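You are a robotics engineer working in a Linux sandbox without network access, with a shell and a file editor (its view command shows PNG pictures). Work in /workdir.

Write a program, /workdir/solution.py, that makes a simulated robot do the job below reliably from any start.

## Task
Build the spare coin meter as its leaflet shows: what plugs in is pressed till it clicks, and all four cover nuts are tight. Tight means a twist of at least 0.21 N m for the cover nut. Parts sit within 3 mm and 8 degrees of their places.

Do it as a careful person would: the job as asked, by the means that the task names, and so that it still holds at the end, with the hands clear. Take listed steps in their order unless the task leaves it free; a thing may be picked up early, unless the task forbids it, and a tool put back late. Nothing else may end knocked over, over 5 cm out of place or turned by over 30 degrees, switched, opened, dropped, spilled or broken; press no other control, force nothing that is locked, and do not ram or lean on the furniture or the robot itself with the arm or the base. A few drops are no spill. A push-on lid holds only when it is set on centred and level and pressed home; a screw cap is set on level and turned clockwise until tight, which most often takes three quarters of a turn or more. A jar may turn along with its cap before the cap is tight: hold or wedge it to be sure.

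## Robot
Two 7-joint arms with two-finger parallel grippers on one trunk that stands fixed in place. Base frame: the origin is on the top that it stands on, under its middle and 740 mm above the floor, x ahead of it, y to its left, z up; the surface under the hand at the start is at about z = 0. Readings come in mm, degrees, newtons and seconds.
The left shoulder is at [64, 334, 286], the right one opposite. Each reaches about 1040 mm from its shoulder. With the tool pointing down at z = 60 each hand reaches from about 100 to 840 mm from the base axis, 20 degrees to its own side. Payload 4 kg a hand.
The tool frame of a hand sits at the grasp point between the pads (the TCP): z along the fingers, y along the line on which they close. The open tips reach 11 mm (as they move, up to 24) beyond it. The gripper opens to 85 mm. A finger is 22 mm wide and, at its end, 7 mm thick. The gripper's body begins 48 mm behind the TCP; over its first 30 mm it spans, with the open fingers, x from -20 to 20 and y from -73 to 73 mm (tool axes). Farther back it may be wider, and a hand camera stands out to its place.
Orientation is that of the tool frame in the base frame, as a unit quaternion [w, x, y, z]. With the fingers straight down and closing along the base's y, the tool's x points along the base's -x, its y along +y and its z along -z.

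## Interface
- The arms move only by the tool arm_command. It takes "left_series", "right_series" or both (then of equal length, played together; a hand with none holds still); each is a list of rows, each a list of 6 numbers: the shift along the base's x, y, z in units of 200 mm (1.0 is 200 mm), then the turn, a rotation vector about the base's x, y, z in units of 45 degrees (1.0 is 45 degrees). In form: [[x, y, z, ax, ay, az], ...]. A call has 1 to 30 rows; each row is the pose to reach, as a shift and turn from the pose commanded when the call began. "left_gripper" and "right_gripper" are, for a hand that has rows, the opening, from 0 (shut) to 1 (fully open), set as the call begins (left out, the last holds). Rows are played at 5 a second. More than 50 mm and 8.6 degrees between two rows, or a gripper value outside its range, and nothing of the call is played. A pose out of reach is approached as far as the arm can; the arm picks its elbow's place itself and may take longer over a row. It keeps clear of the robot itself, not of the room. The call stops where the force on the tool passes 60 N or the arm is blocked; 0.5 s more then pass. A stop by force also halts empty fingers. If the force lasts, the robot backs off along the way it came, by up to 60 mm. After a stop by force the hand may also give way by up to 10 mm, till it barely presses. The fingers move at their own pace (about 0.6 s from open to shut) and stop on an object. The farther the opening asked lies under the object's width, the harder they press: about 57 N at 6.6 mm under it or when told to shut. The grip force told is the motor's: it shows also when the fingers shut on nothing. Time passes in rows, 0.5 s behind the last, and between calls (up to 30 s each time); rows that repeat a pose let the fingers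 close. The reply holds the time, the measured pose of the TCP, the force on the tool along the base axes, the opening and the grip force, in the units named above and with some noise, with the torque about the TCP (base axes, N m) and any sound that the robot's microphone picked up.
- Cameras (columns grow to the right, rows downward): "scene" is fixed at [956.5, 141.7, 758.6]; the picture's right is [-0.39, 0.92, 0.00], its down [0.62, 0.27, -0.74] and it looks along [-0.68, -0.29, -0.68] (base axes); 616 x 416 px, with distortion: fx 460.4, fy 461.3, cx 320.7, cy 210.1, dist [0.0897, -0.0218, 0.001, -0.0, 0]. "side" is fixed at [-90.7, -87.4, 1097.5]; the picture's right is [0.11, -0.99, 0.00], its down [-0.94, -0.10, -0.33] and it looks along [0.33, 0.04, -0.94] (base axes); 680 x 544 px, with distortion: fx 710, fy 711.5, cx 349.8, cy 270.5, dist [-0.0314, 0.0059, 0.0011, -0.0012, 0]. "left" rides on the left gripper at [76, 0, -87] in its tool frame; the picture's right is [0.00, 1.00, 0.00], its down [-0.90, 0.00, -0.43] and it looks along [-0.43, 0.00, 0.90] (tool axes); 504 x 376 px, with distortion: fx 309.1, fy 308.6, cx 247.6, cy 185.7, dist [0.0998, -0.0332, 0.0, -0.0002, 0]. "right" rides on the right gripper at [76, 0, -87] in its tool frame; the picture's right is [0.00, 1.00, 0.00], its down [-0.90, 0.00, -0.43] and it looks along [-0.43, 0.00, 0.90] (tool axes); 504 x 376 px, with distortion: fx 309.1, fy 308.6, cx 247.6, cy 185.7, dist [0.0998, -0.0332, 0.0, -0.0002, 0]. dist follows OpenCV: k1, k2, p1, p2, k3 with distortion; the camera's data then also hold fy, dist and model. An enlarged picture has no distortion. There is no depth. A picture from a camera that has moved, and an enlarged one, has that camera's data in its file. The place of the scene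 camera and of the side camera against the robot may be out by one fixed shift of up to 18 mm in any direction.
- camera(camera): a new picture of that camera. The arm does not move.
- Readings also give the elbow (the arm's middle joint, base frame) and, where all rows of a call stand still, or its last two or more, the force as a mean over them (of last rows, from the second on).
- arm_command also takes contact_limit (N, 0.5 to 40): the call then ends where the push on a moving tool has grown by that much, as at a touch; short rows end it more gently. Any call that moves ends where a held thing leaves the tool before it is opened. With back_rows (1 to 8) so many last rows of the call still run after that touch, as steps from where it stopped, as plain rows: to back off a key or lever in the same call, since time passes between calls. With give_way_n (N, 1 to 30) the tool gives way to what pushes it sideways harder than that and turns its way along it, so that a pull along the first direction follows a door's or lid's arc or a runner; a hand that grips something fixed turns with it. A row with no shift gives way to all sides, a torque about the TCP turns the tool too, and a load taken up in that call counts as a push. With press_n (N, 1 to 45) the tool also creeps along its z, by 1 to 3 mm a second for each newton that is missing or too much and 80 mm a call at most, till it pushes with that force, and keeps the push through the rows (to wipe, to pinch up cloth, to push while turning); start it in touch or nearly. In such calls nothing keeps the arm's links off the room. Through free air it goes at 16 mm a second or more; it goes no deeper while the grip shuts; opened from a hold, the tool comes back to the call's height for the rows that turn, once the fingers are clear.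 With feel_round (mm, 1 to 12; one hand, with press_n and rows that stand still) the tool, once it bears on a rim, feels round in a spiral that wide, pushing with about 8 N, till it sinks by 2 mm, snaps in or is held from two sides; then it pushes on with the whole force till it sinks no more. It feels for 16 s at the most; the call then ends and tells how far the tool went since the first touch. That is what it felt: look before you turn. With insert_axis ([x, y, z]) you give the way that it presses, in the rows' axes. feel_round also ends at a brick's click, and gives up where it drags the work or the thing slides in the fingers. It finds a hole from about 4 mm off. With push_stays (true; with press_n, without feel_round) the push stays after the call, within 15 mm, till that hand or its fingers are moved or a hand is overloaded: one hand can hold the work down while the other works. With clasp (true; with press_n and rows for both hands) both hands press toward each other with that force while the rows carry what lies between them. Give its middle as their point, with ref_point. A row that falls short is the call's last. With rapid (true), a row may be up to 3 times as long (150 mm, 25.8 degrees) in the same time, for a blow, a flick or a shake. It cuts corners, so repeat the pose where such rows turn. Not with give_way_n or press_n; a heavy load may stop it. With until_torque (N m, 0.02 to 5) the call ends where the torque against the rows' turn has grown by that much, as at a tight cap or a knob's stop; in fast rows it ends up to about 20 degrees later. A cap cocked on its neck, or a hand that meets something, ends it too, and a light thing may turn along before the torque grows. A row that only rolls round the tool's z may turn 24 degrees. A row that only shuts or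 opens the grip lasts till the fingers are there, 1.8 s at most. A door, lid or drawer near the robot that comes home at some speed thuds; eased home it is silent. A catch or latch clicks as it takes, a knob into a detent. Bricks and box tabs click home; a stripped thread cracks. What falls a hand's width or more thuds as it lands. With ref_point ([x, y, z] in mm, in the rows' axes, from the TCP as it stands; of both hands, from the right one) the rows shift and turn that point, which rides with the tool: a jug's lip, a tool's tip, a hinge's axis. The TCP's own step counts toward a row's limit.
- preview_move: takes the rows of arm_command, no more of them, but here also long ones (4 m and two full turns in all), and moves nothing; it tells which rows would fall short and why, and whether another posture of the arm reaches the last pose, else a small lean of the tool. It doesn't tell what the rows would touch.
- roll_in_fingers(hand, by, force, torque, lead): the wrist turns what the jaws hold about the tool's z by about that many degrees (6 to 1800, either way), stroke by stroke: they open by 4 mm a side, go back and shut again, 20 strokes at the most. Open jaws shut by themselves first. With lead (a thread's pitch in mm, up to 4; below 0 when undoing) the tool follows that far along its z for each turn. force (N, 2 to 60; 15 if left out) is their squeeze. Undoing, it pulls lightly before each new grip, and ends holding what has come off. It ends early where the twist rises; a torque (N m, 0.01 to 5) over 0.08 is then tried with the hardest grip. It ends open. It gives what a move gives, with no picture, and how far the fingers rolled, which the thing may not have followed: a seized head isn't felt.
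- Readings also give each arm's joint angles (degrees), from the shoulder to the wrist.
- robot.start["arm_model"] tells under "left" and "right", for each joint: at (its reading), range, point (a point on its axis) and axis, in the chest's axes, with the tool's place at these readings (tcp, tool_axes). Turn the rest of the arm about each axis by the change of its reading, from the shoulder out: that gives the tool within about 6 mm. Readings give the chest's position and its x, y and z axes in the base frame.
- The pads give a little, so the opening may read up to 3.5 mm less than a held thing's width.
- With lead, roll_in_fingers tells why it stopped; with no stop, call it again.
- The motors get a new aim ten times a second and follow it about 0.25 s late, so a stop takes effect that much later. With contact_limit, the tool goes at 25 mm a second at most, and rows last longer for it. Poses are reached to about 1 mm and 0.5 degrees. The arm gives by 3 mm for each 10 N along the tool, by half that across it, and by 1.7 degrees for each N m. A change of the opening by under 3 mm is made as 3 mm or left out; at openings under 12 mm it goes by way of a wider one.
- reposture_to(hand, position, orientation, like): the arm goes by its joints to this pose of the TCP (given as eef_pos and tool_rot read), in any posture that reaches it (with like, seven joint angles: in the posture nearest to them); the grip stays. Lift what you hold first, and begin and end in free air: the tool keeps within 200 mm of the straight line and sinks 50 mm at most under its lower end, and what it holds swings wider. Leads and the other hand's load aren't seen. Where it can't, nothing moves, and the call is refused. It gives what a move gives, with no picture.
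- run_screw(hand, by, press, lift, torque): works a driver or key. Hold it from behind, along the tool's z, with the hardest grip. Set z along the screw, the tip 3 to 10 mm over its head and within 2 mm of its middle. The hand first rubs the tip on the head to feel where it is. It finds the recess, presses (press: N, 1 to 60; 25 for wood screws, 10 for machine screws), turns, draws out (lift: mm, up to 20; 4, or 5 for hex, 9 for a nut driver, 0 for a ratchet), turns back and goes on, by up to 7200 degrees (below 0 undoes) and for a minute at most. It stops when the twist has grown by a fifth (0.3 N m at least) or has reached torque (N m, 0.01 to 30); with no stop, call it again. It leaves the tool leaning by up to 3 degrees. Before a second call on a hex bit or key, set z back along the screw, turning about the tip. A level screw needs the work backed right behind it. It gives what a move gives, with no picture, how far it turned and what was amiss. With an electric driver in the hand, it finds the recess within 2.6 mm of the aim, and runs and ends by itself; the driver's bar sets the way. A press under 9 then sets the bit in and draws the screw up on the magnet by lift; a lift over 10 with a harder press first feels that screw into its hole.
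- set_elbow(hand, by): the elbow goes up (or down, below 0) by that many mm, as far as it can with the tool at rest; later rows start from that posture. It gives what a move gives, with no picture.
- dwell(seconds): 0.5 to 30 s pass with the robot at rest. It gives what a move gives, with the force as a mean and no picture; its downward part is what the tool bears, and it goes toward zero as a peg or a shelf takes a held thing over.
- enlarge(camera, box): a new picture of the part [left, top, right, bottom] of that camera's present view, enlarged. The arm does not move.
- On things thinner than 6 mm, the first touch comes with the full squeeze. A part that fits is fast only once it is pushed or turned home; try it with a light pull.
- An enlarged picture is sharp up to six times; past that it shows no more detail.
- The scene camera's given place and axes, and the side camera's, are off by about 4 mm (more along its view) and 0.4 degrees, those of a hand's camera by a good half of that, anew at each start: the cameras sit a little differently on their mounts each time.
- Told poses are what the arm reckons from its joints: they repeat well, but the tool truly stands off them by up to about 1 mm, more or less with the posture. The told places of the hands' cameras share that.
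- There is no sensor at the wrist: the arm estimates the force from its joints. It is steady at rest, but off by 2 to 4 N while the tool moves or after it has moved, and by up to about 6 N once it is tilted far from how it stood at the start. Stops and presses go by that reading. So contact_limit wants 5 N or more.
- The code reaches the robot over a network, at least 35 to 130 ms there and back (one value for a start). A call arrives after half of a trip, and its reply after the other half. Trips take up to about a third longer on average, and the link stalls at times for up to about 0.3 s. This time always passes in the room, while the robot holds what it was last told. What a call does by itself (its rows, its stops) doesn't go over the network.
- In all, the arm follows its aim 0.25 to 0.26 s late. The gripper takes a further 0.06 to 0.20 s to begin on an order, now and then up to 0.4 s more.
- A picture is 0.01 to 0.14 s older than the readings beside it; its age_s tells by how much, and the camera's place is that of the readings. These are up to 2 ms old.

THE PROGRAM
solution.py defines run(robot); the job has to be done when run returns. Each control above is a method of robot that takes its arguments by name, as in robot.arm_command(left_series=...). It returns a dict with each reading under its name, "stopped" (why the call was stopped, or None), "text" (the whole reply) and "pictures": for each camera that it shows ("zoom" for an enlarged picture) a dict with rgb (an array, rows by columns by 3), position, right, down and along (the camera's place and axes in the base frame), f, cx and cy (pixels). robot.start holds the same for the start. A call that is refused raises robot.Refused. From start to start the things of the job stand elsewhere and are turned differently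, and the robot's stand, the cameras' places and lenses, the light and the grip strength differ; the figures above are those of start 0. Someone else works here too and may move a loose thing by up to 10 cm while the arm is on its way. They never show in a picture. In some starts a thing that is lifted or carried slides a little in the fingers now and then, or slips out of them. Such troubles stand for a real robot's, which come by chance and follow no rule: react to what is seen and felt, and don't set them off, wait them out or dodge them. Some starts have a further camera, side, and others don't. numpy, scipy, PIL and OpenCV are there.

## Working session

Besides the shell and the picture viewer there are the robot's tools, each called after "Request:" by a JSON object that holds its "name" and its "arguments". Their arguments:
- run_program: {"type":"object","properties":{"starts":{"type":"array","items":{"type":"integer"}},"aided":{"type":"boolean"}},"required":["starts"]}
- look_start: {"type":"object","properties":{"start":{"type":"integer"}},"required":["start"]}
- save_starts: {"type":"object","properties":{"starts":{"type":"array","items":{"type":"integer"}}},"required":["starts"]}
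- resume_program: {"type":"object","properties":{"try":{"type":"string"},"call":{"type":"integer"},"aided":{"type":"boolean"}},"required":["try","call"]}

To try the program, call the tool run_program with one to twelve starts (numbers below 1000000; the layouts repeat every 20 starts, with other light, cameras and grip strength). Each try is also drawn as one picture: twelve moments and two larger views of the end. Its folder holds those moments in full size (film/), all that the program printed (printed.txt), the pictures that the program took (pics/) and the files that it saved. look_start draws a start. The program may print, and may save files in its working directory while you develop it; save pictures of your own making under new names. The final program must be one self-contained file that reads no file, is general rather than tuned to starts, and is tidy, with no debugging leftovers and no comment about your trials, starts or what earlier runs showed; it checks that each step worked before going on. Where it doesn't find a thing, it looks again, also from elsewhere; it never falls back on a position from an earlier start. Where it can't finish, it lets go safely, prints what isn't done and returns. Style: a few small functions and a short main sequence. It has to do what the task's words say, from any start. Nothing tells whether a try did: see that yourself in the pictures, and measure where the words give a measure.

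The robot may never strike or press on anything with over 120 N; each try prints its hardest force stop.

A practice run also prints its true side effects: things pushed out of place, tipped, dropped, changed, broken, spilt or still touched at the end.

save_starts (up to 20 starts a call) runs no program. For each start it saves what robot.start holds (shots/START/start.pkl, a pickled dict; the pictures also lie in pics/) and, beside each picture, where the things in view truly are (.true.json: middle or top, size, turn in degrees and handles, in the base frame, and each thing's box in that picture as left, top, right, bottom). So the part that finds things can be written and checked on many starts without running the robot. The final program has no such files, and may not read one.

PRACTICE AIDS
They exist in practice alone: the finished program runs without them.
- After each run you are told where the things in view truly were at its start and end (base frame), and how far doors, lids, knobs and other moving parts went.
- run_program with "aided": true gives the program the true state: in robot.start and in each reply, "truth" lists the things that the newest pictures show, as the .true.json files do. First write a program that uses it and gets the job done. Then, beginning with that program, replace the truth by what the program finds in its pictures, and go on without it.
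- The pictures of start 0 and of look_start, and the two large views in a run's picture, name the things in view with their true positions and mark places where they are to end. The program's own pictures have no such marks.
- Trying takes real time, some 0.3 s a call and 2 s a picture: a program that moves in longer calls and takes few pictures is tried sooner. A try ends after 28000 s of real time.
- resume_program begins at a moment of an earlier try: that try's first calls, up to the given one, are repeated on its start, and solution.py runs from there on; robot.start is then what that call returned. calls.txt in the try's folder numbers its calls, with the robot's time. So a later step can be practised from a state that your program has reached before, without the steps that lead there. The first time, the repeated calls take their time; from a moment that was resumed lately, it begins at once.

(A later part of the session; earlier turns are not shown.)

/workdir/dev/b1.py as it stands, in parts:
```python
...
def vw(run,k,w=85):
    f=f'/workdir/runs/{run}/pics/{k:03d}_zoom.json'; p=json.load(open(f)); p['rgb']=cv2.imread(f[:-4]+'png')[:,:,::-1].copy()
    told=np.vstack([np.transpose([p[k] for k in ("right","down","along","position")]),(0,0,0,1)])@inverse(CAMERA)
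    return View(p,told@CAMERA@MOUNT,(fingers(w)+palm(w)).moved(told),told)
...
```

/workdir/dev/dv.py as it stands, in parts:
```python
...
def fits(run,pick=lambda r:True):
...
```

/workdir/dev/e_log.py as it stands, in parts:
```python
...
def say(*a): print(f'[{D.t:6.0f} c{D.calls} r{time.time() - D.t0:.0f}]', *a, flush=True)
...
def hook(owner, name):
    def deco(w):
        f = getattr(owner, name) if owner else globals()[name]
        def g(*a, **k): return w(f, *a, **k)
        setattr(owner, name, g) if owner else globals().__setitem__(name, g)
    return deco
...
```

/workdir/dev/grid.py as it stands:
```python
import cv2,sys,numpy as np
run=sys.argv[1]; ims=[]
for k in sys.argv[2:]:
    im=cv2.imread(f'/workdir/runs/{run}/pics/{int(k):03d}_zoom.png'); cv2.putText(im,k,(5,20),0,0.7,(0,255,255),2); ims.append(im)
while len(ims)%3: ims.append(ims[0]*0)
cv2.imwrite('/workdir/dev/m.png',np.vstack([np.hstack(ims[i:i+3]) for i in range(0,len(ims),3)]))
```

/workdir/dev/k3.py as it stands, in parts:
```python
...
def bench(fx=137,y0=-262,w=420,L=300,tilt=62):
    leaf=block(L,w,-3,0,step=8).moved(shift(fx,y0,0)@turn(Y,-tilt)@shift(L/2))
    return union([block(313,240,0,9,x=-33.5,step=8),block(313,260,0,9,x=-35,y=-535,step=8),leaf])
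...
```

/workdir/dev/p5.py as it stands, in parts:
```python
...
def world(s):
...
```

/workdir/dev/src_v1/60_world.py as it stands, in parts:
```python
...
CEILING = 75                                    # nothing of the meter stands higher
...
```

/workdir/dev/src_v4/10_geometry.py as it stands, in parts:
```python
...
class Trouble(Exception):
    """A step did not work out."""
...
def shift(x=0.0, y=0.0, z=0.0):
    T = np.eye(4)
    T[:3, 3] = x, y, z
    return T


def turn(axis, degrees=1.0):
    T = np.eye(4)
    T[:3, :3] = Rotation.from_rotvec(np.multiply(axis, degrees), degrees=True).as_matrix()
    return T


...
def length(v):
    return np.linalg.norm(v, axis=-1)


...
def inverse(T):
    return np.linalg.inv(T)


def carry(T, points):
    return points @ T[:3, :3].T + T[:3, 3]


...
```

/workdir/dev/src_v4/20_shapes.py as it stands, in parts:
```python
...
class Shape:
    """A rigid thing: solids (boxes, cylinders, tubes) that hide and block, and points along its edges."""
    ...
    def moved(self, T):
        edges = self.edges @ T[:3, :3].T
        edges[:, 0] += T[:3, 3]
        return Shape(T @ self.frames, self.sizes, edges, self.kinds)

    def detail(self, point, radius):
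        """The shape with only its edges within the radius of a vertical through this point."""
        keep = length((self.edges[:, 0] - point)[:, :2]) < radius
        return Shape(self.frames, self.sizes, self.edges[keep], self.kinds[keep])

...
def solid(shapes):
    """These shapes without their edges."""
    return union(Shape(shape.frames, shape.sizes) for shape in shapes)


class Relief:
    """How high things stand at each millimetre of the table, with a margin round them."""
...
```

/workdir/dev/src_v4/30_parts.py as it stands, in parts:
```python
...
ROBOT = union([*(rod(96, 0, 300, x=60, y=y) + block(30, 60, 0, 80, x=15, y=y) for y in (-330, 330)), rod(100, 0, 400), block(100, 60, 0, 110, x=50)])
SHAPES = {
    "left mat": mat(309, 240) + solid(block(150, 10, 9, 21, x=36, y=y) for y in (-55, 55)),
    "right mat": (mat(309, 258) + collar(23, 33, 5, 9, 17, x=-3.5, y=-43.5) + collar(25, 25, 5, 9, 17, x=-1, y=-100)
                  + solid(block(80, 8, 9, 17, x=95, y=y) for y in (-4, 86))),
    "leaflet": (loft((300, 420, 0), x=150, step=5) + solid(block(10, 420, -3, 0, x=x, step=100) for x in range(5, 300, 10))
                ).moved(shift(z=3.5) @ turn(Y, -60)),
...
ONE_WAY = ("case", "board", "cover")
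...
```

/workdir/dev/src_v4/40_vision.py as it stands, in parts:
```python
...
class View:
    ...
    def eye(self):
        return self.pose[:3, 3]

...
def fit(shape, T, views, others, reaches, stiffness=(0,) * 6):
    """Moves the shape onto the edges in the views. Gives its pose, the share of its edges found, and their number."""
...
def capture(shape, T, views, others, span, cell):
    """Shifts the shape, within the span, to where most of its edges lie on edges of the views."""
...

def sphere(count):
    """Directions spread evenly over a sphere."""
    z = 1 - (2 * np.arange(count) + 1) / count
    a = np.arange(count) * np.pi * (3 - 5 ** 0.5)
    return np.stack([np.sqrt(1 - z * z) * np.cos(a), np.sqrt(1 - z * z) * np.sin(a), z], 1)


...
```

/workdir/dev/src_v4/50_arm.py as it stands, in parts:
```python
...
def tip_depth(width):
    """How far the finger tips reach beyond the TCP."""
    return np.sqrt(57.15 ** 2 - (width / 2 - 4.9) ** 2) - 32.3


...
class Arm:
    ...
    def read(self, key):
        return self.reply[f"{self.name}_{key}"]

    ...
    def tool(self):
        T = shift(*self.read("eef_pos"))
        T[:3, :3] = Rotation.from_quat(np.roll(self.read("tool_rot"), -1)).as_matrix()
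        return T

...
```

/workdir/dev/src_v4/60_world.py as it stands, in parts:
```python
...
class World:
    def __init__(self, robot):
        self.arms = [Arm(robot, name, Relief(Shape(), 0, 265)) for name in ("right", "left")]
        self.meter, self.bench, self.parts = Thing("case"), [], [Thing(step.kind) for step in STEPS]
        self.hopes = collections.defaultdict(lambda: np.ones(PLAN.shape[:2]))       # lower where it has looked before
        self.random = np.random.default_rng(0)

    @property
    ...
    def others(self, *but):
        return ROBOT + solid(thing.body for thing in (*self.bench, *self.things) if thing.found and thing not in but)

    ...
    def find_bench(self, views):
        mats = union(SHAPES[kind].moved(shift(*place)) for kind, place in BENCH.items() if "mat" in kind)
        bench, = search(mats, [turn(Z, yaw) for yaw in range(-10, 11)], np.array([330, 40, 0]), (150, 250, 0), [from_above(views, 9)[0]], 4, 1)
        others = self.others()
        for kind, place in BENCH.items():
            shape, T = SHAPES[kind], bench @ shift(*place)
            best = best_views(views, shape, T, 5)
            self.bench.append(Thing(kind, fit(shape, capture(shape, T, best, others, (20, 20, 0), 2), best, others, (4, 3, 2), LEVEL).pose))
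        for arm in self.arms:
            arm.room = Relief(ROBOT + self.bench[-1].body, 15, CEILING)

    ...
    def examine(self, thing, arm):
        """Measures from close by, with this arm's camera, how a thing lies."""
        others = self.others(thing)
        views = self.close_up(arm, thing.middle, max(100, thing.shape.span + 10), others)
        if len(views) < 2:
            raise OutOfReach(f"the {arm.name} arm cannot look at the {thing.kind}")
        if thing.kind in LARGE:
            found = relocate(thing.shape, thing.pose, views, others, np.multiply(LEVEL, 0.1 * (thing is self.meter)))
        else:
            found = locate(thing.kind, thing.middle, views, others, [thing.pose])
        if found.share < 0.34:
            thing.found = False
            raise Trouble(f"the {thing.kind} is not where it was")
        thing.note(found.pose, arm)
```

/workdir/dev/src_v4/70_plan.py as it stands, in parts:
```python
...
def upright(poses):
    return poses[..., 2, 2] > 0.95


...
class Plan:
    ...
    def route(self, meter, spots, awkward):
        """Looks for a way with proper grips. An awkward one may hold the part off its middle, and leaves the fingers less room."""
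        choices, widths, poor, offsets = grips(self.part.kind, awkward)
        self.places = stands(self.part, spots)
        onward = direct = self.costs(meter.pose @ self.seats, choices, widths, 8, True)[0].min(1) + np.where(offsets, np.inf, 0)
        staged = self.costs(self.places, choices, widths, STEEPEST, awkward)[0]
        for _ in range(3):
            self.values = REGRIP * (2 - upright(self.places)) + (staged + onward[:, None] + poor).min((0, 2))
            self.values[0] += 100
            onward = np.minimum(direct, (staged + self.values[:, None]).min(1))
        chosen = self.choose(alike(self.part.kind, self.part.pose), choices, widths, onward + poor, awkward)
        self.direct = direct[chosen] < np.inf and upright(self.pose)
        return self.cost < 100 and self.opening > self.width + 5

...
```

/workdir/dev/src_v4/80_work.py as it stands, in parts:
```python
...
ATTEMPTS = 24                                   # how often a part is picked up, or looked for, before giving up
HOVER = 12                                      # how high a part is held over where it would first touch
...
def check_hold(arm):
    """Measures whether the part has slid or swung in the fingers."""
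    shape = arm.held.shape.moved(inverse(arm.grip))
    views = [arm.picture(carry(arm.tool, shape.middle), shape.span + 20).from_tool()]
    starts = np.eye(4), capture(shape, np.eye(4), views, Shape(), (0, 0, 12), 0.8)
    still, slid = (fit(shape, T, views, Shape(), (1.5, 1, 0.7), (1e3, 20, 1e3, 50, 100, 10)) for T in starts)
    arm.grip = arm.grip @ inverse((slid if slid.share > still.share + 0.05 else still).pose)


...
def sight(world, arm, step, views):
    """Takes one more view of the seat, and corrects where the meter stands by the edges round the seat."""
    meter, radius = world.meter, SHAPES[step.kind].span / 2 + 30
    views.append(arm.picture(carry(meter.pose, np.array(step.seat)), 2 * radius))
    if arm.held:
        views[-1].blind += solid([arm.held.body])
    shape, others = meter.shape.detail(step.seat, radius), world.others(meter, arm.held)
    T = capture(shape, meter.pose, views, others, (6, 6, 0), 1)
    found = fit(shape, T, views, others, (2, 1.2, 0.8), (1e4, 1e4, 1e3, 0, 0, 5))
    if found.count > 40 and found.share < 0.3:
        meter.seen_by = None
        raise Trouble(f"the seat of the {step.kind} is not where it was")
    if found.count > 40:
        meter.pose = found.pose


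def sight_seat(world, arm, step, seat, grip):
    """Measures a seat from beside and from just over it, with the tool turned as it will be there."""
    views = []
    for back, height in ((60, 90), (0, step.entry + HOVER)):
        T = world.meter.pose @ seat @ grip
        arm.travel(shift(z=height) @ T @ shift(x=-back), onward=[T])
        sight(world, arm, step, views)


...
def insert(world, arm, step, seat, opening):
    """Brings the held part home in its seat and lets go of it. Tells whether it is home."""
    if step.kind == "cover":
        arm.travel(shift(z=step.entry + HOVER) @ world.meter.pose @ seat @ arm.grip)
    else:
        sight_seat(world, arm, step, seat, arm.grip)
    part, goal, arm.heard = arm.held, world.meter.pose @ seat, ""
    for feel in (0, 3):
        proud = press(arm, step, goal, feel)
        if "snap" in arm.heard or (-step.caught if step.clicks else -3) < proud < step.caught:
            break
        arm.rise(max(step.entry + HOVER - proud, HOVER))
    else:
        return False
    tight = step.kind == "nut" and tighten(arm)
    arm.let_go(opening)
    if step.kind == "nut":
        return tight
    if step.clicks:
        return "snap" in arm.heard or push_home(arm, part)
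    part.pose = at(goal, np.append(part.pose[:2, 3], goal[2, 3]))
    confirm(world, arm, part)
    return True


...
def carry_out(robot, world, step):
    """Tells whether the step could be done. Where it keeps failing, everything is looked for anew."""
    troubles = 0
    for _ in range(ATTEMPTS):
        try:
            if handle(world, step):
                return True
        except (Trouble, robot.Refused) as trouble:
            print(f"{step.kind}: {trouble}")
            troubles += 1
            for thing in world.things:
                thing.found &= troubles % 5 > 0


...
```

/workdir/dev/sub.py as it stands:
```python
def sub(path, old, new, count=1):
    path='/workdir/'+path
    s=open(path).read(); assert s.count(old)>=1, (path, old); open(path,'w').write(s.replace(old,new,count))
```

View /workdir/dev/m.png

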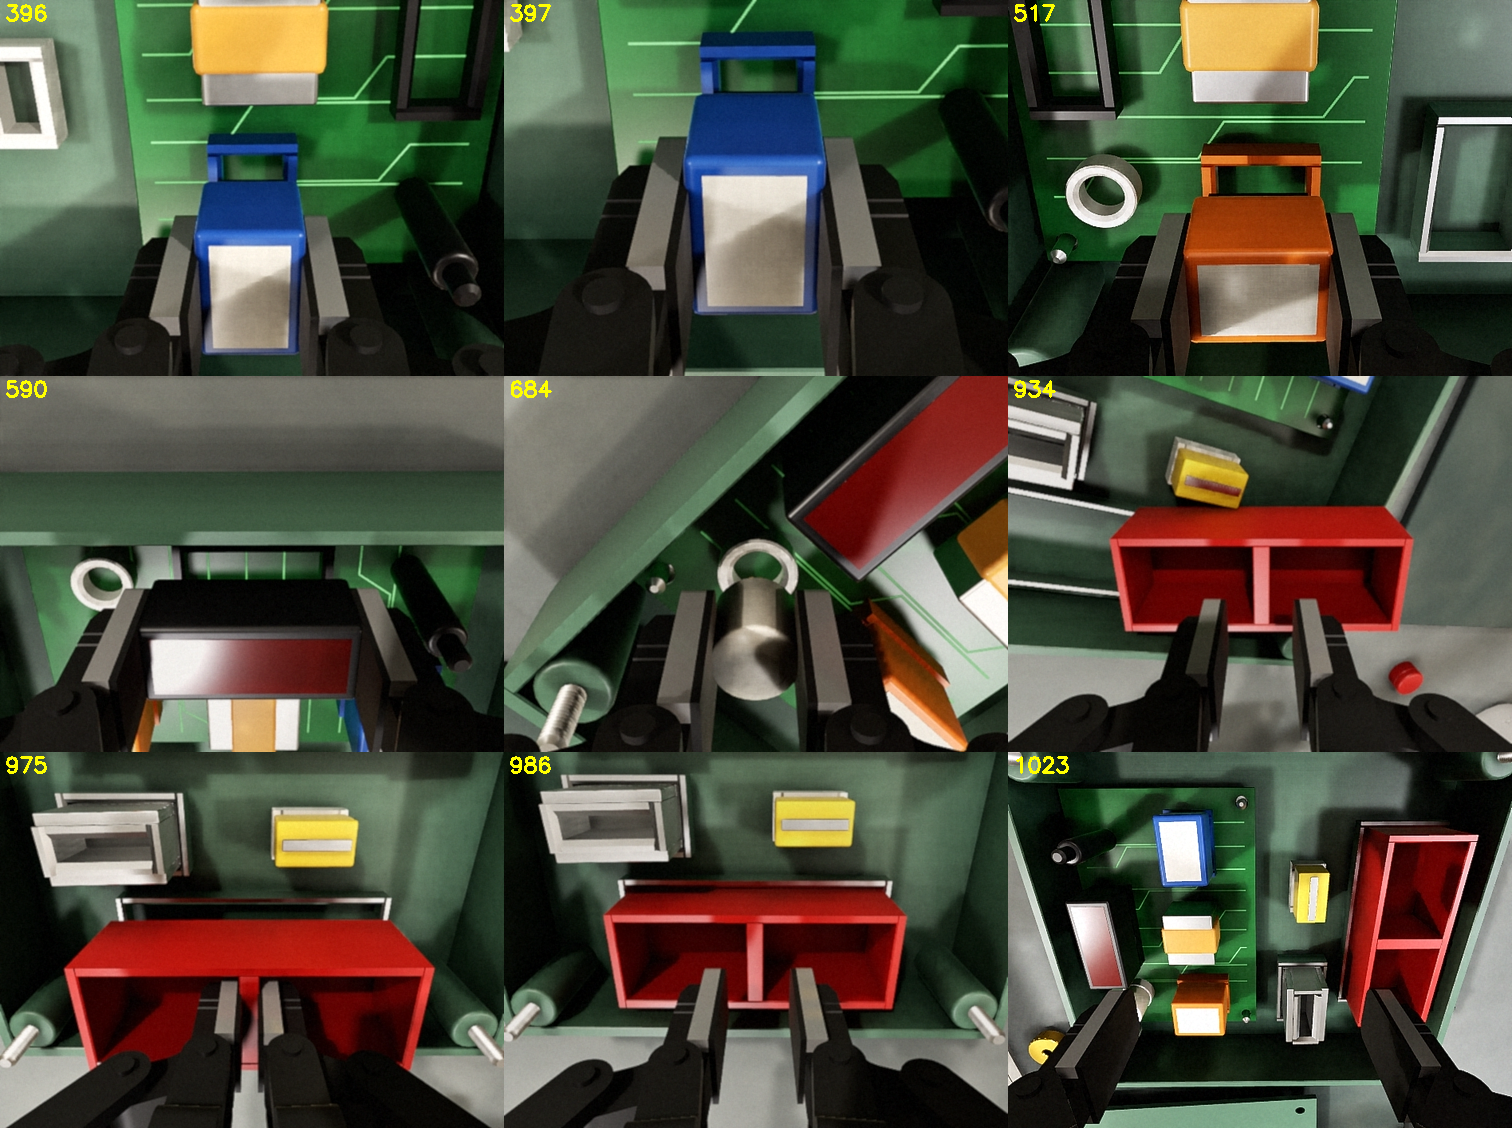

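```bash
cd /workdir; python3 - <<'E'
exec(open('/workdir/dev/sub.py').read())
sub('src/40_vision.py','''def sphere(count):''','''def refit(shape, T, views, others, span, cell, reaches, stiffness):
    """The fit from where the shape is taken to be, unless one from farther off within the span is clearly better."""
    near, far = (fit(shape, start, views, others, reaches, stiffness) for start in (T, capture(shape, T, views, others, span, cell)))
    return far if far.share > near.share + 0.05 else near


def sphere(count):''')
sub('src/80_work.py','''    starts = np.eye(4), capture(shape, np.eye(4), views, Shape(), (0, 0, 12), 0.8)
    still, slid = (fit(shape, T, views, Shape(), (1.5, 1, 0.7), (1e3, 20, 1e3, 50, 100, 10)) for T in starts)
    arm.grip = arm.grip @ inverse((slid if slid.share > still.share + 0.05 else still).pose)
''','''    found = refit(shape, np.eye(4), views, Shape(), (0, 0, 12), 0.8, (1.5, 1, 0.7), (1e3, 20, 1e3, 50, 100, 10))
    arm.grip = arm.grip @ inverse(found.pose)
''')
E
cat > dev/f2.py <<'E'
# sight: capture+fit against refit
exec(open('/workdir/dev/dv.py').read())
runs=[r.split('/')[-1] for r in sorted(glob.glob('/workdir/runs/03[0-4]_*')) if '031' not in r][int(sys.argv[1])::2]; n=0
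for run in runs:
    for r in fits(run,lambda r:r['tag'].startswith('sight') and 'cover' not in r['tag']):
        a=(r['shape'],r['before'],r['views'],r['others']); st=(1e4,1e4,1e3,0,0,5)
        f=refit(*a,(6,6,0),1,(2,1.2,.8),st); n+=1
        c=np.mean(r['shape'].edges[:,0],0); d=carry(f.pose,c)-carry(r['pose'],c)
        if length(d[:2])>.35: print(run,r['k'],r['tag'],len(r['views']),d,f'{f.share:.2f}/{r["share"]:.2f}',f.count,carry(r['pose'],c)-carry(r['before'],c))
print(n)
E
time dev/par.sh dev/f2.py
```

```text
032_start100 23 sight board 1 [-2.   -0.06 -0.01] 0.60/0.64 40 [2.   0.03 0.32]
032_start100 90 sight nut 2 [1.31 0.   0.03] 0.59/0.55 169 [-1.32 -0.01  0.07]
032_start100 96 sight nut 2 [ 1.19 -0.01  0.04] 0.53/0.54 195 [-1.21 -0.01  0.04]
032_start100 123 sight mouthpiece 1 [-0.25  0.58  0.12] 0.48/0.50 110 [ 0.23 -1.44 -0.05]
033_start105 24 sight board 1 [-1.13  2.68  0.18] 0.43/0.43 40 [ 1.09 -2.46 -0.18]
033_start105 54 sight display 1 [-0.18  0.79 -0.18] 0.57/0.58 594 [ 0.46 -1.28  0.08]
033_start105 122 sight nut 2 [ 0.73 -0.1   0.37] 0.44/0.47 195 [-0.86  0.   -0.03]
033_start105 146 sight cap 1 [-0.12 -0.72  0.05] 0.49/0.53 278 [0.32 1.   0.07]
033_start108 22 sight board 1 [-3.99 -0.16 -0.04] 0.59/0.61 39 [ 4.   -0.11 -0.24]
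034_start110 22 sight board 1 [-1.    0.1   0.08] 0.37/0.38 43 [ 1.   -1.01  0.17]
034_start110 114 sight nut 2 [ 0.03 -0.55 -0.01] 0.42/0.40 269 [-0.01  0.68  0.1 ]
142
032_start103 23 sight board 1 [-3.1   0.14 -0.07] 0.38/0.31 46 [ 3.02 -1.62  0.04]
032_start103 112 sight nut 2 [-0.   -0.79  0.05] 0.47/0.43 278 [-0.12  0.87  0.2 ]
032_start103 126 sight cap 1 [-0.01 -0.43 -0.03] 0.42/0.46 214 [0.61 1.11 0.03]
033_start106 22 sight board 1 [-5.01  0.04  0.03] 0.35/0.34 37 [ 4.99 -1.14  0.06]
033_start106 102 sight nut 2 [ 0.86 -0.06  0.02] 0.50/0.42 182 [-0.89  0.02  0.11]
033_start106 119 sight nut 2 [ 0.06 -0.71  0.16] 0.38/0.38 242 [-0.13  1.01  0.14]
033_start109 26 sight board 1 [ 1.14  0.2  -0.03] 0.58/0.63 44 [-0.98 -1.11  0.82]
033_start109 187 sight nut 2 [ 0.77  0.15 -0.09] 0.44/0.40 169 [-0.8  -0.09  0.15]
033_start109 218 sight mouthpiece 1 [-0.42  0.26 -0.27] 0.55/0.54 122 [0.77 0.2  0.2 ]
034_start111 22 sight board 1 [-0.99 -0.1   0.01] 0.56/0.57 43 [ 1.01 -0.07 -0.11]
034_start111 118 sight nut 2 [ 0.38 -0.02  0.02] 0.44/0.43 285 [-0.57  0.06  0.16]
122
real	0m35.387s
user	1m2.379s
sys	0m2.633s
```

```bash
cd /workdir; for x in "032_start100 90" "032_start100 96" "033_start105 122" "034_start110 114" "032_start103 112" "033_start106 102" "033_start106 119" "033_start109 187" "034_start111 118" "033_start105 146"; do set -- $x; echo "== $x"; grep -a -A7 "#$2 share" runs/$1/printed.txt | grep -a "sight\|settled\|PRESS" | cut -c20-110; done
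```

```text
== 032_start100 90
 sight [-1.3 -0.   0.1] [0. 0. 0.] #90 share 0.55 n 169 v2
     settled [ 0.2  0.3 -0. ] [ 0.2 -0.1 -0.3] [42.9, 40.6, -42.0, 103.8, 35.2, 49.2, -26.1
 PRESS nut feel 0 proud 5.4 [0.2 1.  5.4] [ 0.5 -0.9 -0.6] 
== 032_start100 96
 sight [-1.2 -0.   0. ] [0. 0. 0.] #96 share 0.54 n 190 v2
     settled [-0.7 -0.1  0.4] [-0.3  0.2  0.1] [48.1, 43.5, -4.4, 82.4, 3.8, 54.7, -7.4]
 PRESS nut feel 0 proud 4.9 [0.4 0.6 4.9] [-0.1  0.   0.1] 
== 033_start105 122
] sight [-0.9  0.  -0. ] [0. 0. 0.] #122 share 0.47 n 196 v2
]     settled [ 0.4 -0.8 -0.2] [0.  0.1 0.1] [55.5, 46.7, -5.3, 76.5, 4.4, 57.0, -6.1]
] PRESS nut feel 0 proud 6.3 [0.2 0.4 6.3] [ 0.1 -0.1  0.1] 
== 034_start110 114
] sight [-0.   0.7  0.1] [-0.  0.  0.] #114 share 0.40 n 266 v2
]     settled [-0.1 -0.2  0.1] [ 0.  -0.1 -0. ] [23.0, 36.4, -19.0, 100.5, 15.8, 45.6, -19.
] PRESS nut feel 0 proud 5.7 [-0.2  0.4  5.7] [-0.1 -0.2 -0. ] 
== 032_start103 112
] sight [-0.1  0.9  0.2] [-0.  0. -0.] #112 share 0.43 n 277 v2
]     settled [-0.5  0.2 -0.1] [ 0.2 -0.4  0. ] [13.2, 43.7, -34.3, 92.2, 29.7, 53.2, -25.2
] PRESS nut feel 0 proud 5.2 [0.2 0.6 5.2] [-0.6 -0.5  0. ] 
== 033_start106 102
 sight [-0.9  0.   0.1] [ 0. -0.  0.] #102 share 0.42 n 182 v2
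     settled [-0.6  0.3 -1.1] [-0.1  0.4 -0.3] [53.0, 65.7, -15.9, 35.7, 14.4, 79.9, -2.7]
 PRESS nut feel 0 proud 5.4 [-0.4  0.5  5.4] [-0.6  0.5 -0.1] 
== 033_start106 119
] sight [-0.1  1.   0.1] [-0. -0.  0.] #119 share 0.38 n 242 v2
]     settled [-0.6 -0.3  0.6] [-0.  -0.5 -0.5] [41.3, 33.7, 9.9, 103.3, -7.7, 43.3, 2.7]
] PRESS nut feel 0 proud 6.4 [-0.   0.7  6.4] [ 0.5  0.5 -0.4] 
== 033_start109 187
] sight [-0.8 -0.1  0.2] [-0. -0.  0.] #187 share 0.40 n 167 v2
]     settled [ 0.4  0.2 -0.3] [-0.5  0.   0.4] [-11.6, 59.5, -73.9, 101.1, 61.4, 71.0, -54
] PRESS nut feel 0 proud 6.4 [0.2 0.3 6.4] [-0.4 -0.4  0.5] 
== 034_start111 118
] sight [-0.6  0.1  0.2] [-0. -0.  0.] #118 share 0.43 n 285 v2
]     settled [ 0.3 -0.1  0. ] [ 0.1  0.2 -0.3] [32.3, 47.4, -24.2, 79.3, 20.7, 58.0, -22.0
] PRESS nut feel 0 proud 5.5 [-0.   0.5  5.5] [ 0.4 -0.1  0.2] 
== 033_start105 146
] sight [0.3 1.  0.1] [-0.  0. -0.] #146 share 0.53 n 280 v1
] sight [ 0.1 -0.   0.5] [ 0.  0. -0.] #147 share 0.53 n 472 v2
]     settled [ 0.8 -0.4 -0.5] [-0.   0.3 -0.4] [-77.3, -28.9, -119.9, 133.2, -41.5, 39.5, 
] PRESS cap feel 0 proud -3.3 [-0.1  0.3 -3.3] [ 0.1 -0.6 -0.1] heard: snap
```

```bash
cd /workdir; python3 - <<'E'
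exec(open('/workdir/dev/sub.py').read())
sub('src/80_work.py','''    T = capture(shape, meter.pose, views, others, (6, 6, 0), 1)
    found = fit(shape, T, views, others, (2, 1.2, 0.8), (1e4, 1e4, 1e3, 0, 0, 5))
    if found.count > 40 and found.share < 0.3:
        meter.seen_by = None
        raise Trouble(f"the seat of the {step.kind} is not where it was")
    if found.count > 40:
        meter.pose = found.pose
''','''    found = refit(shape, meter.pose, views, others, (6, 6, 0), 1, (2, 1.2, 0.8), (1e4, 1e4, 1e3, 0, 0, 5))
    if found.count > 70:
        if found.share < 0.3 - 0.05 * world.troubles:            # after a trouble the meter has been measured anew
            raise Trouble(f"the seat of the {step.kind} is not where it was")
        meter.pose = found.pose
''')
sub('src/80_work.py','''    troubles = 0
    for _ in range(ATTEMPTS):''','''    world.troubles = 0
    for _ in range(ATTEMPTS):''')
sub('src/80_work.py','''            troubles += 1
            for thing in world.things:
                thing.found &= troubles % 5 > 0
''','''            world.troubles += 1
            world.meter.seen_by = None
            for thing in world.things:
                thing.found &= world.troubles % 5 > 0
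''')
sub('src/60_world.py','''        self.random = np.random.default_rng(0)
''','''        self.random, self.troubles = np.random.default_rng(0), 0                    # troubles in the present step
''')
sub('src/60_world.py','''        if found.share < 0.34:''','''        if found.share < (0.27 if thing is self.meter else 0.34):''')
sub('src/70_plan.py','''        self.direct = direct[chosen] < np.inf and upright(self.pose)''','''        self.direct = direct[chosen] < np.inf and (upright(self.pose) or self.part.kind in ONE_WAY)''')
E
sed -i "s/ and 'cover' not in r\['tag'\]/ and 'cover' in r['tag']/" dev/f2.py; dev/par.sh dev/f2.py; python3 dev/b1.py | tail -2
cat > dev/b3.py <<'E'
exec(open('/workdir/dev/b1.py').read().split("if __name__=='__main__':\n  print")[0])
C=shift(302,-54,.5)@turn(Z,-99); G=shift(0,-14,26+tip_depth(30)-18)
V=[vw(run,k) for k in (285,289,293,297)]
for ks in ((310,),(310,316)):
    V=[vw(run,k,30) for k in ks]
    B=SHAPES['board']
    for v in V:
        T=v.tool@turn(X,180)@turn(Z,-90)@shift(0,14,-31); f=fit(B,capture(B,T,[v],Shape(),(6,6,8),1),[v],Shape(),(3,2,1.2,.8)); v.blind+=solid([B.moved(f.pose)]); print('board',f.share)
    sh=SHAPES['case'].detail((0,52,14.5),B.span/2+30)
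    T=capture(sh,C,V,Shape(),(6,6,0),1); f=fit(sh,T,V,Shape(),(2,1.2,.8),(1e4,1e4,1e3,0,0,5)); g=refit(sh,C,V,Shape(),(6,6,0),1,(2,1.2,.8),(1e4,1e4,1e3,0,0,5))
    print(ks,(f.pose-C)[:3,3],f.share,f.count,(g.pose-C)[:3,3],g.share)
E
python3 dev/b3.py
```

```text
10
8
False True 3.6193593937425375 1 [115.62] False
 R25
board 0.7030075850029438
(310,) [ 4.06 -1.65 -0.37] 0.6751291337894504 46 [-0.16 -0.98 -0.35] 0.697649952967444
board 0.7030075850029438
board 0.28917899118627444
(310, 316) [ 0.42 -1.04 -0.79] 0.5744510009574642 274 [ 0.4  -1.03 -0.79] 0.5759796093024652
```

```bash
cd /workdir; python3 - <<'E'
exec(open('/workdir/dev/sub.py').read())
sub('src/60_world.py','''            arm.room = Relief(ROBOT + self.bench[-1].body, 15, CEILING)''','''            arm.room = Relief(self.others(), 15, CEILING)''')
sub('src/80_work.py','''def sight_seat(world, arm, step, seat, grip):
    """Measures a seat from beside and from just over it, with the tool turned as it will be there."""
    views = []
    for back, height in ((60, 90), (0, step.entry + HOVER)):''','''def sight_seat(world, arm, step, seat, grip, hover=HOVER):
    """Measures a seat from beside and from just over it, with the tool turned as it will be there."""
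    views = []
    for back, height in ((60, 90), (0, step.entry + hover)):''')
sub('src/80_work.py','''    if step.kind == "cover":
        sight_seat(world, arm, step, plan.seats[0], plan.grip)
''','''    if step.kind == "cover" and plan.direct:                    # in the hand it hides its seat
        sight_seat(world, arm, step, plan.seats[0], plan.grip, 3 * HOVER)
''')
E
cat > dev/e_big.py <<'E'
LIMIT=1500
STEPS=[s for s in STEPS if s.kind in ('board','cover')]
@hook(World, '__init__')
def _(f, w, robot):
    f(w, robot)
    g = np.random.default_rng(int(abs(sum(robot.start['left_eef_pos'])) * 10))
    globals()['DROP'] = [['board',1,round(g.uniform(.6,1.1),2)],['board',int(g.integers(1,3)),round(g.uniform(.6,1.1),2)],['cover',1,round(g.uniform(.5,1.0),2)],['cover',1,round(g.uniform(.6,1.1),2)]]; say('DROP plan',DROP)
E
./mk.sh dev/e_log.py dev/e_big.py
```

```text
(no output)
```

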